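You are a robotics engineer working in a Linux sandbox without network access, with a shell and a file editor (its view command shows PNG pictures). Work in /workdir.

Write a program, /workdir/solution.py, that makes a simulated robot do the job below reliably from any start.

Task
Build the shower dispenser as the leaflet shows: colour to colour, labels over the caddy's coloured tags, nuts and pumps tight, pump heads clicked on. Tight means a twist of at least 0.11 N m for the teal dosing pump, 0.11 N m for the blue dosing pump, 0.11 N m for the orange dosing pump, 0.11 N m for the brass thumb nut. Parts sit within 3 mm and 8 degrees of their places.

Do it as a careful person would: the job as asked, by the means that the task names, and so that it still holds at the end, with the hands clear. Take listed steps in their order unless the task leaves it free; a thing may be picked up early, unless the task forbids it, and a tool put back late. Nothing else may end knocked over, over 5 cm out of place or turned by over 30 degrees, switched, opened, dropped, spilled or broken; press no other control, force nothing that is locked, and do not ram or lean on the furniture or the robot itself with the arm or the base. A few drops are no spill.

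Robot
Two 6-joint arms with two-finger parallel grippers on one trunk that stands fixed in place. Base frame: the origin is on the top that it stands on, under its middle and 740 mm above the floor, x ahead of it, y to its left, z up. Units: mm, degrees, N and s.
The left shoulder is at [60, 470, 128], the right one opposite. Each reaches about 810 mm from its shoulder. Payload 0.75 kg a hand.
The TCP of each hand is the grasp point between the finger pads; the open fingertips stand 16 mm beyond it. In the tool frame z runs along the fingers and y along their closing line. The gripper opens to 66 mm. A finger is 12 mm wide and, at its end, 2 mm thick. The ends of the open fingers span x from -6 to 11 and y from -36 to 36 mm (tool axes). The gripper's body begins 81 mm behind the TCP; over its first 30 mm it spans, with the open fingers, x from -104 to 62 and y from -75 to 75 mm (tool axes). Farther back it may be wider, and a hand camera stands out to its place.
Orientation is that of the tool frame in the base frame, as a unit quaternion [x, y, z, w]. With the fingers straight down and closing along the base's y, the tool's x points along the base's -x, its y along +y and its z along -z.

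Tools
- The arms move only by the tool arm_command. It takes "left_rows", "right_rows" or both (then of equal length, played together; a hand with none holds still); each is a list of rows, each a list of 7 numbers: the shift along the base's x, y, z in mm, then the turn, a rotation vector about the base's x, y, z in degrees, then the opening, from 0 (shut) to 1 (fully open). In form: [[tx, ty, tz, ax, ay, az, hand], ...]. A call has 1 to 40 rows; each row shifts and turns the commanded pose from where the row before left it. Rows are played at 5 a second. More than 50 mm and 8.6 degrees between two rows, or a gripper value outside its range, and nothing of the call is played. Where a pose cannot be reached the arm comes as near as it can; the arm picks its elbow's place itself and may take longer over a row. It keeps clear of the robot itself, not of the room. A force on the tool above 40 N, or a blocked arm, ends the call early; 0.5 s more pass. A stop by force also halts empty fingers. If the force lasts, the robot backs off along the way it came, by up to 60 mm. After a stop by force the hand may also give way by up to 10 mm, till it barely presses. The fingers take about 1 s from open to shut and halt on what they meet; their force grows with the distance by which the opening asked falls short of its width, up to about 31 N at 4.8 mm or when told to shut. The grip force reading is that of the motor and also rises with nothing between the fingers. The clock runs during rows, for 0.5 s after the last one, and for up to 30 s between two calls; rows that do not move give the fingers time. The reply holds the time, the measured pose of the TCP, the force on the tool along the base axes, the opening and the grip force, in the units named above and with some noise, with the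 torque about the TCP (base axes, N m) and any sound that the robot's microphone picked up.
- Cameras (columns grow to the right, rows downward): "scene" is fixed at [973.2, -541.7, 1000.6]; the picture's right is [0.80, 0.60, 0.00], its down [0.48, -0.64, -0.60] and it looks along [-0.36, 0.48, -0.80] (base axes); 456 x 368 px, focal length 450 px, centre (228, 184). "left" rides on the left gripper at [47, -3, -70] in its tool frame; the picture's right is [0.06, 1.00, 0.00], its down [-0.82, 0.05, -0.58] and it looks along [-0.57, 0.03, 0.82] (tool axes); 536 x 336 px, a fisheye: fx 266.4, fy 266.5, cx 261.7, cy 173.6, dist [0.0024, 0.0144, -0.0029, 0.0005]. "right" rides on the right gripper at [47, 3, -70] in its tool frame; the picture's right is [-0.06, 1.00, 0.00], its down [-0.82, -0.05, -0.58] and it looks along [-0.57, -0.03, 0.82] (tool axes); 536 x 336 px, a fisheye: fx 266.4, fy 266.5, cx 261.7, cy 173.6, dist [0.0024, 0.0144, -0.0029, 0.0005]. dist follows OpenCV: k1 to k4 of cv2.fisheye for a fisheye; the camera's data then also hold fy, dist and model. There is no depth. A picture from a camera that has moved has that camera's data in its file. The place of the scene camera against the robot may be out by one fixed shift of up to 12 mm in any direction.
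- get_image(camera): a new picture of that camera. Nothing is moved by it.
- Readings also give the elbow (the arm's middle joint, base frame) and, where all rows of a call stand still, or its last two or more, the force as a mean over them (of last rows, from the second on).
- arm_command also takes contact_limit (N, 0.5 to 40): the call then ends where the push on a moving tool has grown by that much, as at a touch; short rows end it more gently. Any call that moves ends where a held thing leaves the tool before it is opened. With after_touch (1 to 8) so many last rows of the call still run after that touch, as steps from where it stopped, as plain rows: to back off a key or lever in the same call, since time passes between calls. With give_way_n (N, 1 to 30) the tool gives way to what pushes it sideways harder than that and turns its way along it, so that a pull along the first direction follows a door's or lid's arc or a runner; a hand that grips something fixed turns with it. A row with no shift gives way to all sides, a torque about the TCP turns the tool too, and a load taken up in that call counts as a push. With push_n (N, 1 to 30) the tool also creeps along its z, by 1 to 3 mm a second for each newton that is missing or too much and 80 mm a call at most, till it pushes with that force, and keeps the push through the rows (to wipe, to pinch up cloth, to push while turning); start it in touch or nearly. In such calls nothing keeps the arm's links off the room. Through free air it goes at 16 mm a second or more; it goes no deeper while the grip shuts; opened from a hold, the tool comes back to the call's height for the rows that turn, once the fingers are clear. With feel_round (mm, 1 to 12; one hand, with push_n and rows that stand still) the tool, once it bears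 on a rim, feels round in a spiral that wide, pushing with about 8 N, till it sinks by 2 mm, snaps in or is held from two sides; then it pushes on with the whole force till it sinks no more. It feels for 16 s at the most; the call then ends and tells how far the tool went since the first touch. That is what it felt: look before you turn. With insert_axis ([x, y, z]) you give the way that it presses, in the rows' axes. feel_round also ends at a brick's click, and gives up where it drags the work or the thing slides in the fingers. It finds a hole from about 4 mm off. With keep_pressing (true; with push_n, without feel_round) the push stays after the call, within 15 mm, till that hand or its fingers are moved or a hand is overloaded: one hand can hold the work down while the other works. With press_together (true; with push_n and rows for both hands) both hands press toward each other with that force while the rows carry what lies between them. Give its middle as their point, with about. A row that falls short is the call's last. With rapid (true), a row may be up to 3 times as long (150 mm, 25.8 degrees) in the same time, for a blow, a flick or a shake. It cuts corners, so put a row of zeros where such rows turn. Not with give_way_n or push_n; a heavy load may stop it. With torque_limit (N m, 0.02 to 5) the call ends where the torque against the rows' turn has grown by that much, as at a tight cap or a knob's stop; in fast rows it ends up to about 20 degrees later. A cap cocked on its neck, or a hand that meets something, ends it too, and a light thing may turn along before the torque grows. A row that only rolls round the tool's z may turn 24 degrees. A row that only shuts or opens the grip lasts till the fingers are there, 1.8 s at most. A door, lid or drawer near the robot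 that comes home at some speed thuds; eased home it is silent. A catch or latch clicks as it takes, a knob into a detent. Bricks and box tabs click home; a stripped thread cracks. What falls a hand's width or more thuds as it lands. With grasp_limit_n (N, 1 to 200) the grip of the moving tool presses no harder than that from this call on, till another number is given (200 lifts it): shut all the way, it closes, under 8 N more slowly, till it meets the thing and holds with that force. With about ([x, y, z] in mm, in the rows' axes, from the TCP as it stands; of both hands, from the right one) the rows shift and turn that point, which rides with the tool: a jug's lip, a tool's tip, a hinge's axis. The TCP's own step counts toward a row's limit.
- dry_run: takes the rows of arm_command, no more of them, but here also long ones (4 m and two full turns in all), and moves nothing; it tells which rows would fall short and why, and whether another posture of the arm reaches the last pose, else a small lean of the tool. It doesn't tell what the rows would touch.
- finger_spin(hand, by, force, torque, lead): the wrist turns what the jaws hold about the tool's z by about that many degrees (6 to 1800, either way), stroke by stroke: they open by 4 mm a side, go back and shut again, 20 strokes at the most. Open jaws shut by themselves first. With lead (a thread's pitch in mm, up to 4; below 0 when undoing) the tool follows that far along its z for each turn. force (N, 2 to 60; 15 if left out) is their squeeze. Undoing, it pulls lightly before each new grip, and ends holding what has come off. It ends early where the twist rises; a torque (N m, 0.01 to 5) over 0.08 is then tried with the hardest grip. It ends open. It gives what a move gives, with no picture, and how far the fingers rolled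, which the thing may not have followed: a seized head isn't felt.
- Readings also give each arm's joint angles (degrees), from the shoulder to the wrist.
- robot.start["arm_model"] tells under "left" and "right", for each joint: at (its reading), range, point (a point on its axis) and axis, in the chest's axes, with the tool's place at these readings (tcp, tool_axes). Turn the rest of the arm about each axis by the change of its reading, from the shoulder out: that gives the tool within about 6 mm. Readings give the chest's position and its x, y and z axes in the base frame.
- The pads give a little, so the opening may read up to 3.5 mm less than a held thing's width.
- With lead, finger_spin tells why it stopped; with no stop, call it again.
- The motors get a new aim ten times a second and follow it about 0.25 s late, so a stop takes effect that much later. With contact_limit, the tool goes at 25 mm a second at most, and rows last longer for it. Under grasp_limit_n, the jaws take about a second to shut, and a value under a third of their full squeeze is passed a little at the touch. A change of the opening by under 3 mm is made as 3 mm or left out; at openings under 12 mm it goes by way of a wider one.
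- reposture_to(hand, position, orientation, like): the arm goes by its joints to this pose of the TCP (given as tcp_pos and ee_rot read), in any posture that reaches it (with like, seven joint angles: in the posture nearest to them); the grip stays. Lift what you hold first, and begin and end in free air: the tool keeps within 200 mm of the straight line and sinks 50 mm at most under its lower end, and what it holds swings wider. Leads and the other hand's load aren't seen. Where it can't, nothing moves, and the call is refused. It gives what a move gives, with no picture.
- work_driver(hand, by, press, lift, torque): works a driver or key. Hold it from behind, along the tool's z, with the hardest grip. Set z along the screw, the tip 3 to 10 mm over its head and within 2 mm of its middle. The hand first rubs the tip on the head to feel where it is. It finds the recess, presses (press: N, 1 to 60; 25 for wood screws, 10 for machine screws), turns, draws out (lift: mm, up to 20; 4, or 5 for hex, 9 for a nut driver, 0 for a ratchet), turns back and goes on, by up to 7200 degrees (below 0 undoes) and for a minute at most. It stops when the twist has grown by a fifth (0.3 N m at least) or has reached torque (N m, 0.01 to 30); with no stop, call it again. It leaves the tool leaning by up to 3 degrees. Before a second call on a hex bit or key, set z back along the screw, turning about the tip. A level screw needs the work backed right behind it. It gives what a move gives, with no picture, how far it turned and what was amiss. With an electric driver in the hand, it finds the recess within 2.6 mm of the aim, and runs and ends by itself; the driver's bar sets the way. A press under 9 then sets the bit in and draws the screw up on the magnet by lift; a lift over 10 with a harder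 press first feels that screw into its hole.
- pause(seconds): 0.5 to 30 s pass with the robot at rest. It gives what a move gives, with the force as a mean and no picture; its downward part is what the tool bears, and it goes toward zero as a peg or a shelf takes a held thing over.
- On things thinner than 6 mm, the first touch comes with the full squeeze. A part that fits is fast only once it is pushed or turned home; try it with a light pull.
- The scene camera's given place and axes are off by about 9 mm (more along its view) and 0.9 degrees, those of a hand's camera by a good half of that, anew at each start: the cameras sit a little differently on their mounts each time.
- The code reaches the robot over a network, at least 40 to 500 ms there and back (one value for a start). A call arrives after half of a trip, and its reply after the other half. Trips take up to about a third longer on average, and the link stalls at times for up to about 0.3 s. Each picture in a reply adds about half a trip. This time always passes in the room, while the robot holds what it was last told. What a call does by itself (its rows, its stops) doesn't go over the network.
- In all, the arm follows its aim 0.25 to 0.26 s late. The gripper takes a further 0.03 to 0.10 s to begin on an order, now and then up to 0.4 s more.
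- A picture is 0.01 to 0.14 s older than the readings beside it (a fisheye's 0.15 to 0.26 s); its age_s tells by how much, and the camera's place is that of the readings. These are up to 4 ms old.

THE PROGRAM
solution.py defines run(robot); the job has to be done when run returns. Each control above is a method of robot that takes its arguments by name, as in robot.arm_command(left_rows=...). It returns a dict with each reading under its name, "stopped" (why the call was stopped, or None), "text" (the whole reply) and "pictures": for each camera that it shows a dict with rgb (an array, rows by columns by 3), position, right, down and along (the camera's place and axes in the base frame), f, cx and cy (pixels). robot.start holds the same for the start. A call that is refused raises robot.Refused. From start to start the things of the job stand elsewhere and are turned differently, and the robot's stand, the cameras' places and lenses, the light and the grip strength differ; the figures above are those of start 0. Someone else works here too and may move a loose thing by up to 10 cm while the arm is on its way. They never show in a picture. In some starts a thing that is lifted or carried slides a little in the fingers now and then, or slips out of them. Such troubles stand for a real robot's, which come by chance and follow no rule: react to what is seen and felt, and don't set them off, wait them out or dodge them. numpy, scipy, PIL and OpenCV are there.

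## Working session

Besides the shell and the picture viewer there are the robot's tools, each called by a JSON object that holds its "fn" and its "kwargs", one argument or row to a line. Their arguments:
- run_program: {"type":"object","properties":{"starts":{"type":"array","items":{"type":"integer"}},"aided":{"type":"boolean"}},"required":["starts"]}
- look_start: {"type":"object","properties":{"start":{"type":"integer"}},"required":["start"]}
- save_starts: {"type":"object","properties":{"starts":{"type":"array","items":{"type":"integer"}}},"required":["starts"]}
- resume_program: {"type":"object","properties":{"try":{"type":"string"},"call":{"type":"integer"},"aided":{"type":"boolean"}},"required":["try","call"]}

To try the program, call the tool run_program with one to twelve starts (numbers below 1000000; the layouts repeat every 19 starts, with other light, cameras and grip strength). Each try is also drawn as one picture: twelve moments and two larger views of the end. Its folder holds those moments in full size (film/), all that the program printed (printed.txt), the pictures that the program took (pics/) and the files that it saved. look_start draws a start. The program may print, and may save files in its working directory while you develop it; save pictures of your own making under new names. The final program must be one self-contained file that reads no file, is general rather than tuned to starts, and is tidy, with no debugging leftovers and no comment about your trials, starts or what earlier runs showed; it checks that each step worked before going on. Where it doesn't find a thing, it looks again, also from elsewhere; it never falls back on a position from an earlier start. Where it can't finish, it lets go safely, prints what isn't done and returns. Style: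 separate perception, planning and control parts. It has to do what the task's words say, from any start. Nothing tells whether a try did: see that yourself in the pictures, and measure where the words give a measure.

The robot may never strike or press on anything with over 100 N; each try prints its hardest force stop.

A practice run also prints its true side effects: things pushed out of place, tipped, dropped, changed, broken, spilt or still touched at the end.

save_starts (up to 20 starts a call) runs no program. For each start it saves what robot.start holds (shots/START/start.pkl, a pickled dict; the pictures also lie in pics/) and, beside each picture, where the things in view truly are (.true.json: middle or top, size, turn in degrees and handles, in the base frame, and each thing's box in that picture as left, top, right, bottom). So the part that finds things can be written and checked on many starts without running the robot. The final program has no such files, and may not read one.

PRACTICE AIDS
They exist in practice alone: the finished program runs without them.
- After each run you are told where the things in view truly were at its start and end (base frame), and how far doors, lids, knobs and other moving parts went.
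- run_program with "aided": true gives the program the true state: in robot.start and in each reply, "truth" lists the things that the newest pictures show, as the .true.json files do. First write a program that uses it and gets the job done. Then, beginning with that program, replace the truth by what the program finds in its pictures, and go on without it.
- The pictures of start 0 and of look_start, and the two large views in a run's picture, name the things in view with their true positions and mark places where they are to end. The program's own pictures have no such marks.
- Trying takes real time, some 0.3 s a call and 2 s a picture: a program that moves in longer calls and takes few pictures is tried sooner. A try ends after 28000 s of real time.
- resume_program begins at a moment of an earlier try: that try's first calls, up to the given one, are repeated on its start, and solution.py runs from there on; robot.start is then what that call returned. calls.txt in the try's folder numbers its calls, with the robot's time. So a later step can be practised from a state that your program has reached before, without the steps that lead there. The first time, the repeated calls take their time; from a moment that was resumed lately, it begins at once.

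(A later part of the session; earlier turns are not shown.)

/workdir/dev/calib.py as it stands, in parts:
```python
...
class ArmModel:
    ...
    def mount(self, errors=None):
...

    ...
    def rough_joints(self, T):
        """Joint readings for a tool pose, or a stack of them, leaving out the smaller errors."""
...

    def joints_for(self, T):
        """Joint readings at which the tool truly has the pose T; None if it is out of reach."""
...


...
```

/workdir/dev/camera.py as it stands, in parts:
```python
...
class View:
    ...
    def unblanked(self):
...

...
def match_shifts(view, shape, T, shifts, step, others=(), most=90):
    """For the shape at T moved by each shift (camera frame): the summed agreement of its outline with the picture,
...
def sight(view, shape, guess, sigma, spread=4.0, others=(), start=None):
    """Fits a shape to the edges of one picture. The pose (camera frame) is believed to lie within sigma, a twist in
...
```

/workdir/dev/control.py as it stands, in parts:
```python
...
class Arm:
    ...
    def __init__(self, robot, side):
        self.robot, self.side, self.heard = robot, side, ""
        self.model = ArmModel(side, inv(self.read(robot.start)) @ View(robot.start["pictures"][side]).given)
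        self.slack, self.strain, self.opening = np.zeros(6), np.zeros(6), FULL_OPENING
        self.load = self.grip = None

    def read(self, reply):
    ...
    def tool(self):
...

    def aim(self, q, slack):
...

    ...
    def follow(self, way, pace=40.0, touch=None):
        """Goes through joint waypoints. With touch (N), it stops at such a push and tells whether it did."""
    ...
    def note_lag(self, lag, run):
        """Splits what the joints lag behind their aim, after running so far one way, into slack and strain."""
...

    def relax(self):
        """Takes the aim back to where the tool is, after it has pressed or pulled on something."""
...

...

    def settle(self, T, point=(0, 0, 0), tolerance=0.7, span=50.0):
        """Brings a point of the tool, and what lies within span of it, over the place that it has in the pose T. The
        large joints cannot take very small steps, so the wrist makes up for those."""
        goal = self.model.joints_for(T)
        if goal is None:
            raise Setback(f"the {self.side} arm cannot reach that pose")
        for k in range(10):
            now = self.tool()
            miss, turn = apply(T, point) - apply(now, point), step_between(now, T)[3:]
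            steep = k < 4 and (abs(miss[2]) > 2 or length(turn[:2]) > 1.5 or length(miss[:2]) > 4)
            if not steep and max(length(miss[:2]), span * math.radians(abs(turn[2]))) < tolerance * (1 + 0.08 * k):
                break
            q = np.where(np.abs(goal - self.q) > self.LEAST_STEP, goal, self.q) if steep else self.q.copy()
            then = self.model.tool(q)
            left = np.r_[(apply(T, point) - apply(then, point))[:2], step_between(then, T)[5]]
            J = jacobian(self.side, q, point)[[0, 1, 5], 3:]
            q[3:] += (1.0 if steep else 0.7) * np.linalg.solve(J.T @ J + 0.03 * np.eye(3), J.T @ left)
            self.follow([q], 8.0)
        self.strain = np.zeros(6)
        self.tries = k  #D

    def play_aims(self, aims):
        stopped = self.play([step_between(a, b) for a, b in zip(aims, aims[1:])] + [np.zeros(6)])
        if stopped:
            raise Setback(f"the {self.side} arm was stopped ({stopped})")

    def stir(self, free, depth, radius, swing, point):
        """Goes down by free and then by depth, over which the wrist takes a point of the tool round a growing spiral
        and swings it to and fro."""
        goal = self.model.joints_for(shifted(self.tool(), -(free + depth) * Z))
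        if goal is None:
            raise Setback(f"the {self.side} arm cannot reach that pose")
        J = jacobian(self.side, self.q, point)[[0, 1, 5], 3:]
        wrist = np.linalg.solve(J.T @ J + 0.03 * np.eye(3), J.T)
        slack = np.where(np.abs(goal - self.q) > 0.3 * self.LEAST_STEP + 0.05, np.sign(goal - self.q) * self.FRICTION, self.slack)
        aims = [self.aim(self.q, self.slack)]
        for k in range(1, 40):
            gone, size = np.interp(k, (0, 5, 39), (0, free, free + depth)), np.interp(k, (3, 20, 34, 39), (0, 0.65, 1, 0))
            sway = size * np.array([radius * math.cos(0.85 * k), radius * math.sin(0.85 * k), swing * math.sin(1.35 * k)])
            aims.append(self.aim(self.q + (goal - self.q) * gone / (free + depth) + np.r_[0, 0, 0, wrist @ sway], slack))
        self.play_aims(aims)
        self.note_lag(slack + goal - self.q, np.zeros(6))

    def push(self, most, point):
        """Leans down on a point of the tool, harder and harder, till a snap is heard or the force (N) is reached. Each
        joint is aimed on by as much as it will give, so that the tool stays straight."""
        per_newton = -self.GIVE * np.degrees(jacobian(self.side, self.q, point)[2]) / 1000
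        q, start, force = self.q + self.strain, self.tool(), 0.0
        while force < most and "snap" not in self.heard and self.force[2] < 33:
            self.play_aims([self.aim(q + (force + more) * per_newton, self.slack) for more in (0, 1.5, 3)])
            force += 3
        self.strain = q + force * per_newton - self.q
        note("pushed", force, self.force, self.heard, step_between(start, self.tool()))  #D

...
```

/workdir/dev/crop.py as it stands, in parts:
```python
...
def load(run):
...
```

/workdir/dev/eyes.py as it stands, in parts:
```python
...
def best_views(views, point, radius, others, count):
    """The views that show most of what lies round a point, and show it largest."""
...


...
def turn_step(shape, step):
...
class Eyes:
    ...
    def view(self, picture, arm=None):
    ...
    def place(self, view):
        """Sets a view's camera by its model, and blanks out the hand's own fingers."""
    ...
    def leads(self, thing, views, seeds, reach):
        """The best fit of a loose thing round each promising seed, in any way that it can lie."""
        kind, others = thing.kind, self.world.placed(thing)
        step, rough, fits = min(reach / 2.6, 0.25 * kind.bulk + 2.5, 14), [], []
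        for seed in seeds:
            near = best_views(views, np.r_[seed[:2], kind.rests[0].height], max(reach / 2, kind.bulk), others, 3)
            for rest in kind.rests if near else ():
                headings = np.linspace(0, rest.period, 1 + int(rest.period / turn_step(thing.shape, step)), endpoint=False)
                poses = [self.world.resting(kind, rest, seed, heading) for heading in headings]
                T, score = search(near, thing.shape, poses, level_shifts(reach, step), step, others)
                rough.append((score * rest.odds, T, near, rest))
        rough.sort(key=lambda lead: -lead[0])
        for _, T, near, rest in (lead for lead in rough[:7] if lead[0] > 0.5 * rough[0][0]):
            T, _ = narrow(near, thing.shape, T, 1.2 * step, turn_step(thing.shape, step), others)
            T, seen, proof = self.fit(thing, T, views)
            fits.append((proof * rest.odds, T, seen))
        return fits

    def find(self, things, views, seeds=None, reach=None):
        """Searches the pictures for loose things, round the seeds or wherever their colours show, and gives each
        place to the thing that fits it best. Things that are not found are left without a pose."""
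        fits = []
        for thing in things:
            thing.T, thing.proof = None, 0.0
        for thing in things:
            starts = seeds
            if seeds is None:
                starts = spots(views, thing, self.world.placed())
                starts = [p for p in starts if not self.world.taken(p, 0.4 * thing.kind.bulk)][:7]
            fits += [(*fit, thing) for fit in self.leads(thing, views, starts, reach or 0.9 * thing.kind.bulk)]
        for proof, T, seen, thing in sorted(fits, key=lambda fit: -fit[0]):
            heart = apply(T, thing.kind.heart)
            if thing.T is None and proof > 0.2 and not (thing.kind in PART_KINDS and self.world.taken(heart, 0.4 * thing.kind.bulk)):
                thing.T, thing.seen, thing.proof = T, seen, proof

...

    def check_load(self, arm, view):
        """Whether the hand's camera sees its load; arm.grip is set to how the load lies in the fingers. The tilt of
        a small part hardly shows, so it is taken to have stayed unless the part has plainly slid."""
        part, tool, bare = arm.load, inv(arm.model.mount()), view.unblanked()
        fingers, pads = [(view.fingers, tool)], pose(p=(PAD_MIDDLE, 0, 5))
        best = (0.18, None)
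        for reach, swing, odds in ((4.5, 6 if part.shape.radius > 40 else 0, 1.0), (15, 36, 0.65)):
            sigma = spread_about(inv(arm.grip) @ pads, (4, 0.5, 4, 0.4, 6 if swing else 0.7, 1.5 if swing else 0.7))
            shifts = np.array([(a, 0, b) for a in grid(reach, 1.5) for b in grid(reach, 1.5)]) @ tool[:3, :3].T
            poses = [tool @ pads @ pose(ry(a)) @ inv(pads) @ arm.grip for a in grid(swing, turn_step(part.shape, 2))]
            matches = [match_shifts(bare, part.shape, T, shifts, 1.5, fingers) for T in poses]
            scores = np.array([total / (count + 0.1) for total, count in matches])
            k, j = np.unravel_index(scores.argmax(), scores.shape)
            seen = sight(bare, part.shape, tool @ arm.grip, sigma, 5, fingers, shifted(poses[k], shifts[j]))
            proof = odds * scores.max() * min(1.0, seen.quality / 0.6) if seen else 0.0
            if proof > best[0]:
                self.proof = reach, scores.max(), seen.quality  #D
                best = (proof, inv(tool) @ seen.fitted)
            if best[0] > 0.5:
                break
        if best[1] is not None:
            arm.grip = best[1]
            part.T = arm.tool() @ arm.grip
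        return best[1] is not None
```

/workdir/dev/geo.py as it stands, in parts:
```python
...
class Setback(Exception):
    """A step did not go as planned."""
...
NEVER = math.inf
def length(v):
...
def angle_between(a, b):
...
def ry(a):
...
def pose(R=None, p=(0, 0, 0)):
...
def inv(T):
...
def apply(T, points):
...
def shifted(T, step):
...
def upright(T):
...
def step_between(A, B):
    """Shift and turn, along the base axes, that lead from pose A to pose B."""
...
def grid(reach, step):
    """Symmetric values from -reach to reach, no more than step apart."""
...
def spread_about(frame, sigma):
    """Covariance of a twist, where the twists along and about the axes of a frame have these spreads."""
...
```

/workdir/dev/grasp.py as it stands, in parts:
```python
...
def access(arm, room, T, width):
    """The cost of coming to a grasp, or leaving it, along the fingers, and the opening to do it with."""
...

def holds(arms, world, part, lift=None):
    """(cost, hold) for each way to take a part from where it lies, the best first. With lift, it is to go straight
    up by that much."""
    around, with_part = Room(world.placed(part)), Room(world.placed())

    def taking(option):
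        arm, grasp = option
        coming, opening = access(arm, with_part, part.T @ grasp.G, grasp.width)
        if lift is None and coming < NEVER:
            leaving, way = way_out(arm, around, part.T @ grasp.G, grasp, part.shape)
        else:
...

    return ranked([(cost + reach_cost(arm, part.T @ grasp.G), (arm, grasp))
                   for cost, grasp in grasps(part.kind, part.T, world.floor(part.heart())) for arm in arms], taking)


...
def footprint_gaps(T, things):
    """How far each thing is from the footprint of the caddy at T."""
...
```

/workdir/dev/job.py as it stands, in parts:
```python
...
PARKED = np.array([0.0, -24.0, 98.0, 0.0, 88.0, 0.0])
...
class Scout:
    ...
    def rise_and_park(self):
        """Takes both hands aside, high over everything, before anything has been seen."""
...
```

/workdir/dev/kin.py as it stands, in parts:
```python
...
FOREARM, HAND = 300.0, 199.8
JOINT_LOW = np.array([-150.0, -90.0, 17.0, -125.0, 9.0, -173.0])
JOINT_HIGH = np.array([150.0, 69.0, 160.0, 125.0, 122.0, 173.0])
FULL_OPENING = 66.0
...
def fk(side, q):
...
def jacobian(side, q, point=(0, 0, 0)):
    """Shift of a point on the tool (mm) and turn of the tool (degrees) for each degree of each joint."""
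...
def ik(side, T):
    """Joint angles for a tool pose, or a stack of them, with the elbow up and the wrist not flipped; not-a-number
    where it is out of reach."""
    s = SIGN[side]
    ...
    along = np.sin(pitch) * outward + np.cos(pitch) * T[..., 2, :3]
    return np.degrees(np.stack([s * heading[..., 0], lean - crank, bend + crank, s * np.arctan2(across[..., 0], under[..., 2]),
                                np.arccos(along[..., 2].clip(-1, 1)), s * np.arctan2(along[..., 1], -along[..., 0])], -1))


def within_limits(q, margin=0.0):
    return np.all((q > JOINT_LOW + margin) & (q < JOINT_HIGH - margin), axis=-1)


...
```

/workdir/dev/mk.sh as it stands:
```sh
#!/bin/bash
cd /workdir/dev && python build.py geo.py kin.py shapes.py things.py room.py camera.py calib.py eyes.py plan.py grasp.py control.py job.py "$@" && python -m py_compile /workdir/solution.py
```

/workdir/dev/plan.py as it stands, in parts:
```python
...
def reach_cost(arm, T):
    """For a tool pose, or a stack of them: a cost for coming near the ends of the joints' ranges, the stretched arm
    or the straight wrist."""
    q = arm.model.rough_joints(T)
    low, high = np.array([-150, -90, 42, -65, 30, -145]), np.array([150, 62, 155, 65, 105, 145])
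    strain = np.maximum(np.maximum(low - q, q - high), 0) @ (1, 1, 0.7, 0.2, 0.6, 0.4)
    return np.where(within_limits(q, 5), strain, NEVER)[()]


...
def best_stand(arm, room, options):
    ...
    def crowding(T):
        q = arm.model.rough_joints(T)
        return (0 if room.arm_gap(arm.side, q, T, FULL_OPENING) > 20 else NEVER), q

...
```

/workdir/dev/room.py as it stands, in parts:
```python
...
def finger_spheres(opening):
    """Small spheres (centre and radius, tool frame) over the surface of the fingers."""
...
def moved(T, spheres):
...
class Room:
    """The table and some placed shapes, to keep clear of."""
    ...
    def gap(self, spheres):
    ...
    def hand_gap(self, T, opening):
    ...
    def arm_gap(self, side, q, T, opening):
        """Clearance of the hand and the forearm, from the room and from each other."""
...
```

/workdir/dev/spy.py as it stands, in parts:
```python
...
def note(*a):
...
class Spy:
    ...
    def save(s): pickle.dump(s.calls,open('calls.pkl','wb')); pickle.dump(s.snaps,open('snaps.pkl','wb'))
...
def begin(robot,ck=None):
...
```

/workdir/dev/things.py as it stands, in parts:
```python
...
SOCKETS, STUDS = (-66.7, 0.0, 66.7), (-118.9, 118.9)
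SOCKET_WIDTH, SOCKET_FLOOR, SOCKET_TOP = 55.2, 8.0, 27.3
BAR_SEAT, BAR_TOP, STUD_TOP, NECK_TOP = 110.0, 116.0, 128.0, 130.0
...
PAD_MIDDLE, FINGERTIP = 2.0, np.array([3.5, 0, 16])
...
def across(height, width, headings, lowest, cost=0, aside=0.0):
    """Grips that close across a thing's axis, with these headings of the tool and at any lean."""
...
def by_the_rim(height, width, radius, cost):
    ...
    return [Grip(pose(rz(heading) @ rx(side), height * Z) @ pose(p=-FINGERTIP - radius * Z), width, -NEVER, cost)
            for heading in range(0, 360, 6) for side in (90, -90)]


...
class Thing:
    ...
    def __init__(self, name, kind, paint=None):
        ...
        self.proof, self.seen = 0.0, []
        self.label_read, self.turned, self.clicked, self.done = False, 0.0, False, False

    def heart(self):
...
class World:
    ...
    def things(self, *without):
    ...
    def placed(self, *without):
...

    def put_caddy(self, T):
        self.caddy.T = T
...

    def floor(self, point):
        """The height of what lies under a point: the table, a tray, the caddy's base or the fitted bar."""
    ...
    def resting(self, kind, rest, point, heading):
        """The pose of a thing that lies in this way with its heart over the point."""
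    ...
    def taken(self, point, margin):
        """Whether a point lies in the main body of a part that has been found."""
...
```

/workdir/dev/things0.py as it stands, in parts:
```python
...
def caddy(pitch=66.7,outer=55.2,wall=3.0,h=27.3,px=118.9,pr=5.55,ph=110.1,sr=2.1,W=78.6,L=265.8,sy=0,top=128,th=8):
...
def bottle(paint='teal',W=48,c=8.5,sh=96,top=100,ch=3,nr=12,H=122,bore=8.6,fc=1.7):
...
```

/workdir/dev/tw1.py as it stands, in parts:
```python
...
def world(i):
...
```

```bash
cd /workdir/dev; cp kin.py old/kin_v2.py; python - <<'E'
s=open('kin.py').read()
s=s.replace("JOINT_LOW = np.array([-150.0, -90.0, 17.0, -125.0, 9.0, -173.0])","JOINT_LOW = np.array([-150.0, -90.0, 17.0, -125.0, -100.0, -173.0])")
s=s.replace('''with the elbow up and the wrist not flipped; not-a-number
    where it is out of reach."""''','''with the elbow up and the wrist bent back only where it
    has to be; not-a-number where it is out of reach."""''')
s=s.replace('''    return np.degrees(np.stack([s * heading[..., 0], lean - crank, bend + crank, s * np.arctan2(across[..., 0], under[..., 2]),
                                np.arccos(along[..., 2].clip(-1, 1)), s * np.arctan2(along[..., 1], -along[..., 0])], -1))
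''','''    q = np.degrees(np.stack([s * heading[..., 0], lean - crank, bend + crank, s * np.arctan2(across[..., 0], under[..., 2]),
                             np.arccos(along[..., 2].clip(-1, 1)), s * np.arctan2(along[..., 1], -along[..., 0])], -1))
    return np.where(np.abs(q[..., 3:4]) > JOINT_HIGH[3], q * (1, 1, 1, 1, -1, 1) - np.sign(q) * (0, 0, 0, 180, 0, 180), q)
''')
s=s.replace('''    return np.all((q > JOINT_LOW + margin) & (q < JOINT_HIGH - margin), axis=-1)''','''    """Whether joint angles are within their ranges and the wrist is not straight."""
    return np.all((q > JOINT_LOW + margin) & (q < JOINT_HIGH - margin), axis=-1) & (np.abs(q[..., 4]) > 9 + margin)''')
open('kin.py','w').write(s)
s=open('plan.py').read()
s=s.replace('''    """For a tool pose, or a stack of them: a cost for coming near the ends of the joints' ranges, the stretched arm
    or the straight wrist."""''','''    """For a tool pose, or a stack of them: a cost for coming near the ends of the joints' ranges or the stretched
    arm, and for a wrist that is nearly straight or bent back."""''')
s=s.replace('''np.maximum(np.maximum(low - q, q - high), 0) @ (1, 1, 0.7, 0.2, 0.6, 0.4)''','''np.maximum(np.maximum(low - q, q - high), 0).clip(max=45) @ (1, 1, 0.7, 0.2, 0.6, 0.4)''')
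s=s.replace("return (0 if room.arm_gap(arm.side, q, T, FULL_OPENING) > 20 else NEVER), q","return (0 if q[4] > 0 and room.arm_gap(arm.side, q, T, FULL_OPENING) > 20 else NEVER), q")
open('plan.py','w').write(s)
E
OMP_NUM_THREADS=1 python tg7.py
cat > m_f.py <<'E'
from spy import *
def run(robot):
    j=begin(robot); a=j.arms[0]
    try:
        j.rise_and_park()
        for goal in ([-10,-25,125,20,-28,10],[-20,-22,120,-45,-25,-100],[0,-20,120,5,-35,150]):
            a.follow([np.array(goal,float)]); print(goal,a.q,a.tool()[:3,3])
            a.follow([PARKED]); print('back',a.q)
    finally: j.robot.save()
E
python - <<'E'
from kin import *
for g in ([-10,-25,125,20,-28,10],[-20,-22,120,-45,-25,-100],[0,-20,120,5,-35,150]): print(fk('left',g)[:3,3], ik('left',fk('left',g)))
E
./mk.sh spy.py m_f.py
```

```text
11 teal pump 0 [] NONE None
0 blue pump 27 [(19, 32.4, 11), (21, 32.4, 10), (33, 18.6, 9)] l45/90*w19 [300. 351.]
2 orange pump 7 [(59, 4.3, -70), (66, 4.3, -39), (67, 4.3, -70)] l70/-90*w4 [304.5 457.8]
5 blue pump 34 [(50, 4.3, -43), (50, 4.3, -40), (53, 4.3, -43)] l60/110*w4 [354.5 502.8]
14 blue pump 7 [(47, 4.3, -37), (49, 18.6, 9), (51, 4.3, -37)] l57/-80*w4 [300. 306.]
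14 orange pump 42 [(10, 32.4, 11), (11, 32.4, 10), (16, 32.4, 10)] l21/-100 [300. 351.]
14 teal pump 41 [(8, 32.4, 11), (10, 32.4, 9), (12, 32.4, 10)] l18/50 [550. 126.]
6 teal pump 63 [(13, 32.4, 16), (13, 32.4, 15), (13, 32.4, 15)] l25/-60 [304.5 367.8]
7 blue pump 12 [(21, 18.6, 9), (28, 18.6, 9), (41, 12.8, -13)] l33/90w19 [304.5 397.2]
[459.79658554 573.07146821 429.11434784] [-10. -25. 125.  20. -28.  10.]
[482.13373489 560.10474078 420.6172235 ] [ -20.  -22.  120.  -45.  -25. -100.]
[489.7525635  479.98809797 462.17319557] [ -0. -20. 120.   5. -35. 150.]
```

```bash
cd /workdir/dev; cat > tg6.py <<'E'
from tg5 import *
for i,n in ((11,'teal pump'),):
    j,V=world(i); w=j.world; p=[t for t in w.parts if t.name==n][0]; withp=Room(w.placed()); arm=j.arms[0]
    print(p.T)
    for g in p.kind.grips:
        T=p.T@g.G
        if g.width==18.6 and 40<angle_between(T[:3,2],-Z)<75:
            o=g.width+9; gaps=[Room([(t.shape,t.T)],-99).hand_gap(T,o) for t in w.things()]; k=int(np.argmin(gaps))
            print('  ',T[:3,2],'x up' if T[2,0]>0 else 'x dn',arm.model.rough_joints(T).round(),(float(reach_cost(arm,T))),w.things()[k].name,round(gaps[k],1),'table',round(Room([]).hand_gap(T,o),1),'fing',round(withp.gap(moved(T,finger_spheres(round(o)))),1),access(arm,withp,T,g.width)) if T[0,2]>0 else 0
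E
OMP_NUM_THREADS=1 python tg6.py; sed -i 's/for goal in .*/for goal in ([-35,-15,150,20,-28,10],[-40,-18,145,-45,-25,-100],[-35,-15,150,5,-35,150]):/' m_f.py; ./mk.sh spy.py m_f.py
```

```text
[[ -0.    0.9   0.4 420.5]
 [ -0.   -0.4   0.9 274.8]
 [  1.    0.    0.   20.4]
 [  0.    0.    0.    1. ]]
   [ 0.9 -0.4 -0.3] x up [ 33.  22. 153.   9. -65. 174.] inf parts tray 2.1 table -51.8 fing 2.1 (inf, None)
   [ 0.8 -0.3 -0.4] x up [ 33.  15. 152.  11. -52. 172.] inf teal pump 2.1 table -37.3 fing 2.1 (inf, None)
   [ 0.8 -0.3 -0.5] x up [ 33.  10. 150.  13. -39. 170.] inf teal pump 2.1 table -22.2 fing 2.1 (inf, None)
   [ 0.8 -0.3 -0.6] x up [ 33.   7. 147.  17. -27. 165.] 35.018815295513036 teal pump 2.1 table -6.7 fing 2.1 (inf, None)
   [ 0.7 -0.3 -0.7] x up [ 32.   4. 144.  26. -16. 155.] 31.17416796802612 parts tray -4.8 table 9.1 fing -4.8 (inf, None)
   [ 0.6 -0.2 -0.7] x up [  32.    3.  140. -124.   11.  -55.] inf parts tray -1.5 table 22.0 fing -1.5 (inf, None)
   [ 0.9 -0.4 -0.3] x dn [ 33.  20. 152.   9. -63.  -6.] 27.0 teal pump 2.1 table -10.8 fing 2.1 (inf, None)
   [ 0.8 -0.3 -0.4] x dn [ 33.  14. 151.  11. -50.  -8.] 27.0 teal pump 2.1 table 0.7 fing 2.1 (inf, None)
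   [ 0.8 -0.3 -0.5] x dn [ 33.   9. 149.  13. -37. -11.] 27.0 teal pump 2.1 table 12.1 fing 2.1 (inf, None)
   [ 0.8 -0.3 -0.6] x dn [ 33.   6. 146.  18. -26. -16.] 27.0 parts tray -0.8 table 20.0 fing -0.8 (inf, None)
   [ 0.7 -0.3 -0.7] x dn [ 32.   4. 143.  28. -15. -27.] 26.76925473863789 parts tray -1.4 table 21.1 fing -1.4 (inf, None)
   [ 0.6 -0.2 -0.7] x dn [  32.    3.  138. -116.   10.  117.] inf parts tray 1.1 table 22.0 fing 1.1 (inf, None)
```

{"fn": "run_program", "kwargs": {
  "starts": [3],
  "aided": true
}}

```text
start 3: the program ran to its end; ended at 35 s after 8 calls; force stops 0; side effects: none; picture: runs/026_start3/film.png
truly, at the start (base frame, mm): dispenser caddy middle [480.0, -17.0, 64.0], turned 90.0 degrees; teal pump bottle middle [590.0, -295.0, 65.0], turned 93.0 degrees; blue pump bottle middle [508.0, -300.0, 65.0], turned 93.0 degrees; orange pump bottle middle [426.0, -305.0, 65.0], turned 93.0 degrees; locking bar middle [527.0, -419.0, 19.0], turned -177.0 degrees; teal dosing pump middle [398.0, 454.0, 15.0], turned -8.0 degrees; teal pump head middle [515.0, 254.0, 13.0], turned 90.0 degrees; blue dosing pump middle [344.0, 399.0, 15.0], turned 7.0 degrees; blue pump head middle [535.0, 308.0, 13.0], turned -40.0 degrees; orange dosing pump middle [351.0, 336.0, 15.0], turned -35.0 degrees; orange pump head middle [517.0, 379.0, 13.0], turned 126.0 degrees; brass thumb nut middle [585.0, 280.0, 12.0], turned 90.0 degrees; brass thumb nut middle [585.0, 360.0, 12.0], turned 90.0 degrees; pump parts tray middle [510.0, 320.0, 49.0], turned 90.0 degrees; dispenser leaflet middle [181.0, 31.0, 133.0], turned 84.0 degrees; pump bottle tray middle [523.0, -349.0, 8.0], turned 93.0 degrees
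truly, at the end (base frame, mm): dispenser caddy middle [480.0, -17.0, 64.0], turned 90.0 degrees; teal pump bottle middle [590.0, -295.0, 65.0], turned 93.0 degrees; blue pump bottle middle [508.0, -300.0, 65.0], turned 93.0 degrees; orange pump bottle middle [426.0, -305.0, 65.0], turned 93.0 degrees; locking bar middle [527.0, -419.0, 19.0], turned -177.0 degrees; teal dosing pump middle [398.0, 454.0, 15.0], turned -8.0 degrees; teal pump head middle [515.0, 254.0, 13.0], turned 90.0 degrees; blue dosing pump middle [344.0, 399.0, 15.0], turned 7.0 degrees; blue pump head middle [535.0, 308.0, 13.0], turned -40.0 degrees; orange dosing pump middle [351.0, 336.0, 15.0], turned -35.0 degrees; orange pump head middle [517.0, 379.0, 13.0], turned 126.0 degrees; brass thumb nut middle [585.0, 280.0, 12.0], turned 90.0 degrees; brass thumb nut middle [585.0, 360.0, 12.0], turned 90.0 degrees; pump parts tray middle [510.0, 320.0, 49.0], turned 90.0 degrees; pump bottle tray middle [523.0, -349.0, 8.0], turned 93.0 degrees
[-35, -15, 150, 20, -28, 10] [-34.5 -14.6 149.7  21.1 -27.8   9.2] [354.3 712.6 156.8]
back [ -0.5 -24.7  98.5   0.3  87.6  -0.1]
[-40, -18, 145, -45, -25, -100] [-29.9 -19.2 133.8 -53.    2.3 -57.5] [411.9 680.1 218.3]
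back [  0.3 -24.5  97.8  -0.7  88.4   0.4]
[-35, -15, 150, 5, -35, 150] [-34.4 -14.3 150.3   6.4 -36.6 149. ] [373.  700.6 184.6]
back [  0.2 -24.2  97.7  -0.2  88.1   0.6]
```

```bash
cd /workdir/dev; python - <<'E'
s=open('kin.py').read()
s=s.replace("JOINT_HIGH = np.array([150.0, 69.0, 160.0,","JOINT_HIGH = np.array([150.0, 69.0, 168.0,")
s=s.replace("np.where(np.abs(q[..., 3:4]) > JOINT_HIGH[3], q","np.where(np.abs(q[..., 3:4]) > 152, q")
open('kin.py','w').write(s)
E
OMP_NUM_THREADS=1 python tg7.py; grep -n "def sight" -A60 camera.py | head -120
```

```text
11 teal pump 1 [(102, 18.6, 9)] l123/90*w19n [357.8 535.5]
0 blue pump 27 [(19, 32.4, 11), (21, 32.4, 10), (33, 18.6, 9)] l45/90*w19 [300. 351.]
2 orange pump 10 [(59, 4.3, -70), (66, 4.3, -39), (67, 4.3, -70)] l70/-90*w4 [304.5 457.8]
5 blue pump 47 [(50, 4.3, -43), (50, 4.3, -40), (53, 4.3, -43)] l60/110*w4 [354.5 502.8]
14 blue pump 7 [(47, 4.3, -37), (49, 18.6, 9), (51, 4.3, -37)] l57/-80*w4 [300. 306.]
14 orange pump 42 [(10, 32.4, 11), (11, 32.4, 10), (16, 32.4, 10)] l21/-100 [300. 351.]
14 teal pump 41 [(8, 32.4, 11), (10, 32.4, 9), (12, 32.4, 10)] l18/50 [550. 126.]
6 teal pump 63 [(13, 32.4, 16), (13, 32.4, 15), (13, 32.4, 15)] l25/-60 [304.5 367.8]
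7 blue pump 12 [(21, 18.6, 9), (28, 18.6, 9), (41, 12.8, -13)] l33/90w19 [304.5 397.2]
176:def sight(view, shape, guess, sigma, spread=4.0, others=(), start=None):
177-    """Fits a shape to the edges of one picture. The pose (camera frame) is believed to lie within sigma, a twist in
178-    the shape's own frame, of the guess; the search begins at start, up to spread pixels off."""
179-    T = guess if start is None else start
180-    prior, swell = np.pad(precision(sigma), (0, 1)), 0.0
181-    prior[6, 6] = 1 / 0.3 ** 2
182-    for width in np.r_[np.geomspace(spread, 0.9, 3 + int(3 * math.log(spread))), 0.8, 0.8]:
183-        index, pixels, normals = visible_edges(view, shape, T, others)
184-        if len(index) < 8:
185-            return None
186-        offsets, belief = edge_offsets(view, pixels + swell * normals, normals, shape.paints[index], width)
187-        points = shape.points[index]
188-        moved = [view.project(apply(T @ twist(0.01 * e), points)) for e in np.eye(6)]
189-        A = np.array([((m - pixels) * normals).sum(1) / 0.01 for m in moved] + [np.ones(len(index))]).T
190-        weights = belief / (0.4 * width) ** 2 / max(1.0, belief.sum() / 30)
191-        H, g = A.T @ (A * weights[:, None]), A.T @ (weights * offsets)
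192-        x = np.linalg.solve(H + prior, g - prior @ np.r_[untwist(inv(guess) @ T), swell])
193-        last, last_swell, T, swell = T, swell, T @ twist(x[:6]), swell + x[6]
194-    share = H[:6, 6] / (H[6, 6] + prior[6, 6])
195-    quality = np.mean(np.minimum(belief / 0.7, 1) * (np.abs(offsets - A @ x) < 0.9))
196-    seen = Sighting(view, last, H[:6, :6] - np.outer(share, H[6, :6]),
197-                    g[:6] - share * (g[6] - prior[6, 6] * last_swell), quality, len(index))
198-    seen.fitted = T
199-    return seen
```

```bash
cd /workdir/dev; python - <<'E'
def sub(f,a,b,n=1):
    s=open(f).read(); assert s.count(a)>=1,(f,a[:60]); open(f,'w').write(s.replace(a,b) if n==0 else s.replace(a,b,n))
def block(f,start,end,new):
    s=open(f).read(); a=s.index(start); b=s.index(end,a+1) if end else len(s); open(f,'w').write(s[:a]+new+s[b:])
sub('things.py','for heading in range(0, 360, 6) for side','for heading in range(0, 360, 4) for side')
sub('things.py','''        self.label_read, self.turned, self.clicked, self.done = False, 0.0, False, False
''','''        self.label_read = self.clicked = self.done = self.needs_regrasp = False
        self.turned, self.setbacks = 0.0, 0
''')
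sub('things.py','''    def put_caddy(self, T):''','''    def built_at(self, T):
        """The placed shapes of a caddy that stands at T with the bottles and the bar on it."""
        return [(self.caddy.shape, T), (self.bar.shape, T @ pose(p=BAR_SEAT * Z))] + [
            (bottle.shape, T @ pose(p=(x, 0, SOCKET_FLOOR))) for bottle, x in zip(self.bottles, SOCKETS)]

    def put_caddy(self, T):''')
# planner
sub('grasp.py','''def holds(arms, world, part, lift=None):
    """(cost, hold) for each way to take a part from where it lies, the best first. With lift, it is to go straight
    up by that much."""
    around, with_part = Room(world.placed(part)), Room(world.placed())
''','''def holds(arms, world, part, lift=None, keep_out=(), count=1000):
    """(cost, hold) for the ways to take a part from where it lies, the best first. With lift, it is to go straight
    up by that much."""
    around, with_part = Room([*world.placed(part), *keep_out]), Room([*world.placed(), *keep_out])
''')
sub('grasp.py','world.floor(part.heart())) for arm in arms], taking)','world.floor(part.heart())) for arm in arms], taking, count)')
open('grasp.py','a').write('''

def hemmed_in(arms, world, place):
    """The loose parts that will be much harder to take once the caddy stands built at that place."""
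    def cost(part, keep_out):
        return min([cost for cost, _ in holds(arms, world, part, None, keep_out, 1)], default=NEVER)

    near = [part for part in world.pumps + world.heads + world.nuts
            if part.T is not None and part.seat is None and footprint_gaps(place, [part])[0] < 150]
    return [part for part in near if cost(part, world.built_at(place)) > cost(part, ()) + 20]
''')
# control
block('control.py','    def settle(self','    def play_aims','''    def settle(self, T, point=(0, 0, 0), tolerance=0.7, span=50.0, rounds=3):
        """Brings a point of the tool, and what lies within span of it, over the place that it has in the pose T: for
        some rounds with all joints and then, as the large ones cannot take very small steps, with the wrist alone. It
        lets be when something holds the wrist back."""
        goal, before = self.model.joints_for(T), self.strain
        for k in range(rounds + 6):
            now = self.tool()
            miss, turn = apply(T, point) - apply(now, point), step_between(now, T)[3:]
            coarse = k < rounds and goal is not None and (abs(miss[2]) > 3 or length(turn[:2]) > 1.2 or length(miss[:2]) > 3.5)
            if not coarse and max(length(miss[:2]), span * math.radians(abs(turn[2]))) < tolerance * (1 + 0.08 * k):
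                break
            q = np.where(np.abs(goal - self.q) > self.LEAST_STEP, goal, self.q) if coarse else self.q.copy()
            then = self.model.tool(q)
            left = np.r_[(apply(T, point) - apply(then, point))[:2], step_between(then, T)[5]]
            q += (1.0 if coarse else 0.75) * self.wrist_steps(q, point) @ left
            self.follow([q], 8.0)
            if np.abs(self.strain - before)[3:5].max() > 0.8:
                note("held back", self.strain - before)  #D
                self.relax()
                break
        self.strain = np.zeros(6)
        self.tries = k  #D

    def wrist_steps(self, q, point):
        """The steps of the joints, of which only the wrist's move, for a level shift of a point and a turn about the upright."""
        J = jacobian(self.side, q, point)[[0, 1, 5]] * (0, 0, 0, 1, 1, 1)
        return np.linalg.solve(J.T @ J + 0.03 * np.eye(6), J.T)

''')
block('control.py','    def stir(self','    def push(self','''    def stir(self, free, depth, radius, swing, point):
        """Goes down by free, to where a point of the tool may catch, and on by depth. While it can only press lightly,
        the wrist takes that point round a growing spiral and swings it to and fro."""
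        goal, wrist = self.model.joints_for(shifted(self.tool(), -(free + depth) * Z)), self.wrist_steps(self.q, point)
        if goal is None:
            raise Setback(f"the {self.side} arm cannot reach that pose")
        slack = np.where(np.abs(goal - self.q) > 0.3 * self.LEAST_STEP + 0.05, np.sign(goal - self.q) * self.FRICTION, self.slack)
        aims = [self.aim(self.q, self.slack)]
        for k in range(1, 40):
            gone = np.interp(k, (0, 6, 33, 39), (0, free + 0.1 * depth, free + min(depth, 6), free + depth))
            size = np.interp(k, (6, 12, 32, 37), (0, 0.45, 1, 0))
            sway = size * np.array([radius * math.cos(0.85 * k), radius * math.sin(0.85 * k), swing * math.sin(1.35 * k)])
            aims.append(self.aim(self.q + (goal - self.q) * gone / (free + depth) + wrist @ sway, slack))
        self.play_aims(aims)
        self.note_lag(slack + goal - self.q, np.zeros(6))

''')
sub('control.py','        self.load = self.grip = None\n','        self.load = self.grip = self.taken = None\n')
# eyes
block('eyes.py','    def check_load(self',None,'''    def check_load(self, arm, view, trust=1.0):
        """Whether the hand's camera sees its load. arm.grip is set to how the load lies in the fingers, unless the old
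        one, with that much trust, fits as well. A tilt hardly shows, so a part that stood upright is taken to have
        kept its attitude unless it has plainly slid."""
        part, tool, bare = arm.load, inv(arm.model.mount()), view.unblanked()
        fingers, pads = [(view.fingers, tool)], pose(p=(PAD_MIDDLE, 0, 5))

        def scores(T, shifts):
            total, count = match_shifts(bare, part.shape, T, shifts, 1.5, fingers)
            return total / (count + 0.1)

        def fitted(grip, reach, swing, pitch):
            sigma = spread_about(inv(grip) @ pads, (4, 0.5, 4, 0.25, pitch, 1.5 if pitch > 1 else 0.25))
            sigma += np.diag([0, 0, 0, 0, 0, 1.5 ** 2])
            shifts = np.array([(a, 0, b) for a in grid(reach, 1.5) for b in grid(reach, 1.5)]) @ tool[:3, :3].T
            poses = [tool @ pads @ pose(ry(a)) @ inv(pads) @ grip for a in grid(swing, turn_step(part.shape, 2))]
            rough = np.array([scores(T, shifts) for T in poses])
            k, j = np.unravel_index(rough.argmax(), rough.shape)
            start = shifted(poses[k], shifts[j])
            seen = sight(bare, part.shape, start if reach > 10 else tool @ grip, sigma, 5, fingers, start)
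            if seen is None:
                return 0.0, None
            return scores(seen.fitted, np.zeros((1, 3)))[0] * min(1.0, seen.quality / 0.6), inv(tool) @ seen.fitted

        proof, grip = fitted(arm.taken.grip, 4.5, *((0, 0.25) if arm.taken.level else (6, 6)))
        kept = trust * scores(tool @ arm.grip, np.zeros((1, 3)))[0]
        self.proof = (proof, kept)  #D
        if max(proof, kept) < 0.5:
            slid, elsewhere = fitted(arm.taken.grip, 15, 36, 6)
            self.proof += (slid,)  #D
            if 0.68 * slid > max(proof, kept, 0.18):
                proof, grip, arm.taken = slid, elsewhere, arm.taken._replace(grip=elsewhere, level=False)
                note("SLID", self.proof)  #D
        if proof > max(kept, 0.18):
            arm.grip = grip
        part.T = arm.tool() @ arm.grip
        return max(proof, kept) > 0.18
''')
sub('eyes.py','''            near = best_views(views, np.r_[seed[:2], kind.rests[0].height], max(reach / 2, kind.bulk), others, 3)''',
'''            heart = apply(self.world.resting(kind, kind.rests[0], seed, 0), kind.heart)
            near = best_views(views, heart, max(reach / 2, kind.bulk), others, 3)''')
sub('eyes.py','''                starts = [p for p in starts if not self.world.taken(p, 0.4 * thing.kind.bulk)][:7]
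''','''                starts = [p for p in starts if not self.world.taken(p, 0.4 * thing.kind.bulk)][:7]
                if self.world.bar.seat is not None:
                    starts += [apply(self.world.bar.T, (x, y, 15)) for x in grid(120, 20) for y in (-9, 9)]
''')
E
cat > /tmp/ed.py <<'E'
def sub(f,a,b,n=1):
    s=open(f).read(); assert s.count(a)>=1,(f,a[:60]); open(f,'w').write(s.replace(a,b) if n==0 else s.replace(a,b,n))
def block(f,start,end,new):
    s=open(f).read(); a=s.index(start); b=s.index(end,a+1) if end else len(s); open(f,'w').write(s[:a]+new+s[b:])
E
cp /tmp/ed.py ed.py; sed -n 1,175p camera.py
```

```text
from room import *
# ======================================================================================
# Perception: pictures, and fitting shapes to their edges
# ======================================================================================

HUES = {"teal": unit((-0.93, -0.21)), "blue": unit((-0.6, 0.47)), "orange": unit((0.25, -1.0)), "brass": unit((0.25, -1.0))}
OPPONENTS = {"teal": (-1, 0.8, 0.2), "blue": (-0.8, -0.2, 1), "orange": (0.6, 0.4, -1)}


def paintness(paint, rgb):
    """A measure, nearly free of exposure, that is higher on this paint than on what usually surrounds it."""
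    red, green, blue = (np.log(rgb[..., k] + 12) for k in range(3))
    if paint in HUES:
        (u, v), a, b = HUES[paint].tolist(), red - green, blue - green
        return np.maximum(a * u + b * v - np.abs(a * v - b * u), 0)
    if paint == "white":
        return np.minimum(np.minimum(red, green), blue)
    if paint in ("dark", "metal"):
        return -np.maximum(np.maximum(red, green), blue)
    return 1.5 * (blue - red)


def sample(image, pixels):
    """Bilinear samples of an image at an array of pixels (rows x columns x 2)."""
    pixels = np.asarray(pixels, np.float32)
    return cv2.remap(image, pixels[..., 0], pixels[..., 1], cv2.INTER_LINEAR, borderMode=cv2.BORDER_REPLICATE)


class View:
    """One picture, its lens, and the place of its camera."""

    def __init__(self, picture):
        self.rgb = np.asarray(picture["rgb"], np.float32)
        self.height, self.width = self.rgb.shape[:2]
        self.focal = np.array([picture["f"], picture.get("fy", picture["f"])], float)
        self.centre = np.array([picture["cx"], picture["cy"]], float) - 0.5
        self.dist = np.asarray(picture["dist"], float) if picture.get("model") == "fisheye" else None
        axes = np.array([picture["right"], picture["down"], picture["along"]], float).T
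        self.given = self.camera = pose(Rotation.from_matrix(axes).as_matrix(), picture["position"])
        self.doubt = (0.4, 0.15)
        self.usable = np.ones((self.height, self.width), bool)

    def bend(self, angle):
        k, a = self.dist.tolist(), angle ** 2
        return angle * (1 + a * (k[0] + a * (k[1] + a * (k[2] + a * k[3]))))

    def project(self, points):
        """Pixels of points given in the camera's frame."""
        flat, depth = points[..., :2], points[..., 2:]
        if self.dist is None:
            scaled = flat / np.maximum(depth, 1e-3)
        else:
            off = np.sqrt(flat[..., :1] ** 2 + flat[..., 1:] ** 2 + 1e-12)
            scaled = flat * (self.bend(np.arctan2(off, depth)) / off)
        return scaled * self.focal.astype(points.dtype) + self.centre.astype(points.dtype)

    def pixels_of(self, points):
        return self.project(apply(inv(self.camera), points))

    def blank(self, bodies):
        """Leaves out the lens's dark corners, and convex bodies given by their corners in the camera's frame."""
        mask = cv2.circle(np.zeros((self.height, self.width), np.uint8), tuple(self.centre.astype(int)), 298, 1, -1)
        for corners in bodies:
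            points = np.linspace(corners, np.roll(corners, len(corners) // 2, 0), 5).reshape(-1, 3)
            cv2.fillConvexPoly(mask, cv2.convexHull(np.round(self.project(points)).astype(np.int32)), 0)
        self.usable = cv2.erode(mask, np.ones((7, 7), np.uint8)) > 0

    def unblanked(self):
        view = copy.copy(self)
        view.usable = np.ones_like(self.usable)
        return view

    def sees(self, pixels):
        u, v = np.round(pixels[..., 0]).astype(int), np.round(pixels[..., 1]).astype(int)
        inside = (u >= 2) & (v >= 2) & (u < self.width - 2) & (v < self.height - 2)
        return inside & self.usable[v.clip(0, self.height - 1), u.clip(0, self.width - 1)]

    @functools.lru_cache(30)
    def painted(self, paint):
        return paintness(paint, cv2.GaussianBlur(self.rgb, (0, 0), 0.7)).astype(np.float32)

    @functools.lru_cache(40)
    def slopes(self, paint, blur):
        """Per pixel, the direction in which the paint fades (shorter where faint), and whether the pixel counts."""
        level = cv2.GaussianBlur(self.painted(paint), (0, 0), blur)
        across, down = cv2.Sobel(level, cv2.CV_32F, 1, 0, scale=-0.125), cv2.Sobel(level, cv2.CV_32F, 0, 1, scale=-0.125)
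        counts = np.pad(self.usable[2:-2, 2:-2], 2).astype(np.float32)
        scale = counts / np.sqrt(across ** 2 + down ** 2 + (0.05 / blur) ** 2)
        return cv2.merge([across * scale, down * scale, counts])


def visible_edges(view, shape, T, others=(), in_picture=True):
    """Index, pixel and outward pixel normal of the edge samples that show with the shape at T (camera frame).
    The others are (shape, pose) pairs, also in the camera's frame, that may stand in the way."""
    eye = inv(T)[:3, 3]
    to_eye = eye - shape.points
    first, second = (shape.first * to_eye).sum(1) > 0, (shape.second * to_eye).sum(1) > 0
    index = np.flatnonzero(np.where(shape.drawn, first, first != second))
    if in_picture:
        index = index[view.sees(view.project(apply(T, shape.points[index])))]
    index = index[~shape.hides(eye, shape.points[index])]
    for other, place in others:
        back = inv(place)
        index = index[~other.hides(back[:3, 3], apply(back @ T, shape.points[index]))]
    points = shape.points[index]
    pixels = view.project(apply(T, points))
    along = view.project(apply(T, points + 0.1 * shape.tangents[index])) - pixels
    normals = np.c_[along[:, 1], -along[:, 0]] / np.maximum(np.linalg.norm(along, axis=1, keepdims=True), 1e-9)
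    out = shape.second[index] + shape.first[index] * ~shape.drawn[index, None]
    outward = view.project(apply(T, points + 0.1 * out)) - pixels
    return index, pixels, normals * np.where((outward * normals).sum(1) < 0, -1, 1)[:, None]


def match_shifts(view, shape, T, shifts, step, others=(), most=90):
    """For the shape at T moved by each shift (camera frame): the summed agreement of its outline with the picture,
    and the number of samples that count."""
    index, _, normals = visible_edges(view, shape, T, others, in_picture=False)
    chosen = np.linspace(0, len(index) - 1, min(most, len(index))).astype(int)
    wanted = 0.5 * step * view.focal[0] / length(apply(T, shape.middle))
    blur = min((1.0, 1.5, 2.2, 3.3, 5.0, 7.5), key=lambda b: abs(math.log(b / wanted)))
    total, count = np.zeros(len(shifts)), np.zeros(len(shifts))
    for paint in set(shape.paints[index[chosen]]):
        part = chosen[shape.paints[index[chosen]] == paint]
        points = apply(T, shape.points[index[part]]).astype(np.float32) + shifts.astype(np.float32)[:, None]
        found = sample(view.slopes(paint, blur), view.project(points))
        agreement = found[..., 0] * normals[part, 0] + found[..., 1] * normals[part, 1]
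        across = found[..., 0] * normals[part, 1] - found[..., 1] * normals[part, 0]
        total += (agreement ** 2 - across ** 2 if paint == "metal" else agreement * np.abs(agreement)).sum(1)
        count += found[..., 2].sum(1)
    return total / max(len(chosen), 1), count / max(len(chosen), 1)


def edge_offsets(view, pixels, normals, paints, spread):
    """How far along each normal the picture shows the edge (pixels), and how far that is to be believed (0 to 1)."""
    steps = grid(math.ceil(2.5 * spread + 3), 0.5)
    line = pixels[:, None] + steps[:, None] * normals[:, None]
    sideways = normals[:, None, ::-1] * (1, -1)
    colour = sum(sample(view.rgb, line + k * sideways) for k in (-1, 0, 1)) / 3
    light = (colour / 255) ** 1.4
    rise = np.linalg.norm(light[:, 4:-2] - light[:, 2:-4], axis=2)
    clear = np.linalg.norm(np.log((colour[:, 6:] + 25) / (colour[:, :-6] + 25)), axis=2)
    for paint in set(paints) - {"metal"}:
        part = paints == paint
        level = paintness(paint, colour[part])
        clear[part] = np.minimum(clear[part], 2 * (level[:, :-6] - level[:, 6:]))
        if paint in HUES:
            level = colour[part] @ OPPONENTS[paint] if paint in OPPONENTS else level
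            rise[part] = np.maximum(level[:, 2:-4] - level[:, 4:-2], 0)
    before, here, after = rise[:, :-2], rise[:, 1:-1], rise[:, 2:]
    peak = (here > before) & (here >= after)
    places = steps[4:-4] + 0.25 * np.clip((before - after) / np.minimum(before - 2 * here + after, -1e-9), -2, 2)
    odds = peak * np.clip((clear[:, 1:-1] - 0.04) / 0.25, 0, 1.5) * np.exp(-0.5 * (places / spread) ** 2)
    odds *= np.sqrt(here / np.maximum(cv2.dilate(here, np.ones((1, 9))), 1e-9))
    rows, best = np.arange(len(odds)), odds.argmax(1)
    return places[rows, best], odds[rows, best] / (odds.sum(1) + 0.1)


class Sighting:
    """What one picture tells of a shape's pose in the camera's frame: a quadratic in a twist of the pose T."""

    def __init__(self, view, T, information, pull, quality, count):
        self.view, self.T, self.information, self.pull = view, T, information, pull
        self.quality, self.count = quality, count

    def equations(self, shift, turn):
        """Rows A and values b with A @ twist = b at unit noise, where the camera's place is doubtful by so much."""
        eye = inv(self.T)[:3, 3]
        swing = np.vstack([np.radians(np.cross(eye, np.eye(3))).T, np.eye(3)]) * turn
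        doubt = np.diag([shift ** 2] * 3 + [0] * 3) + swing @ swing.T
        soften = np.linalg.inv(np.eye(6) + self.information @ doubt)
        values, vectors = np.linalg.eigh(soften @ self.information)
        root = np.sqrt(np.maximum(values, 1e-9))
        return root[:, None] * vectors.T, vectors.T @ soften @ self.pull / root
```

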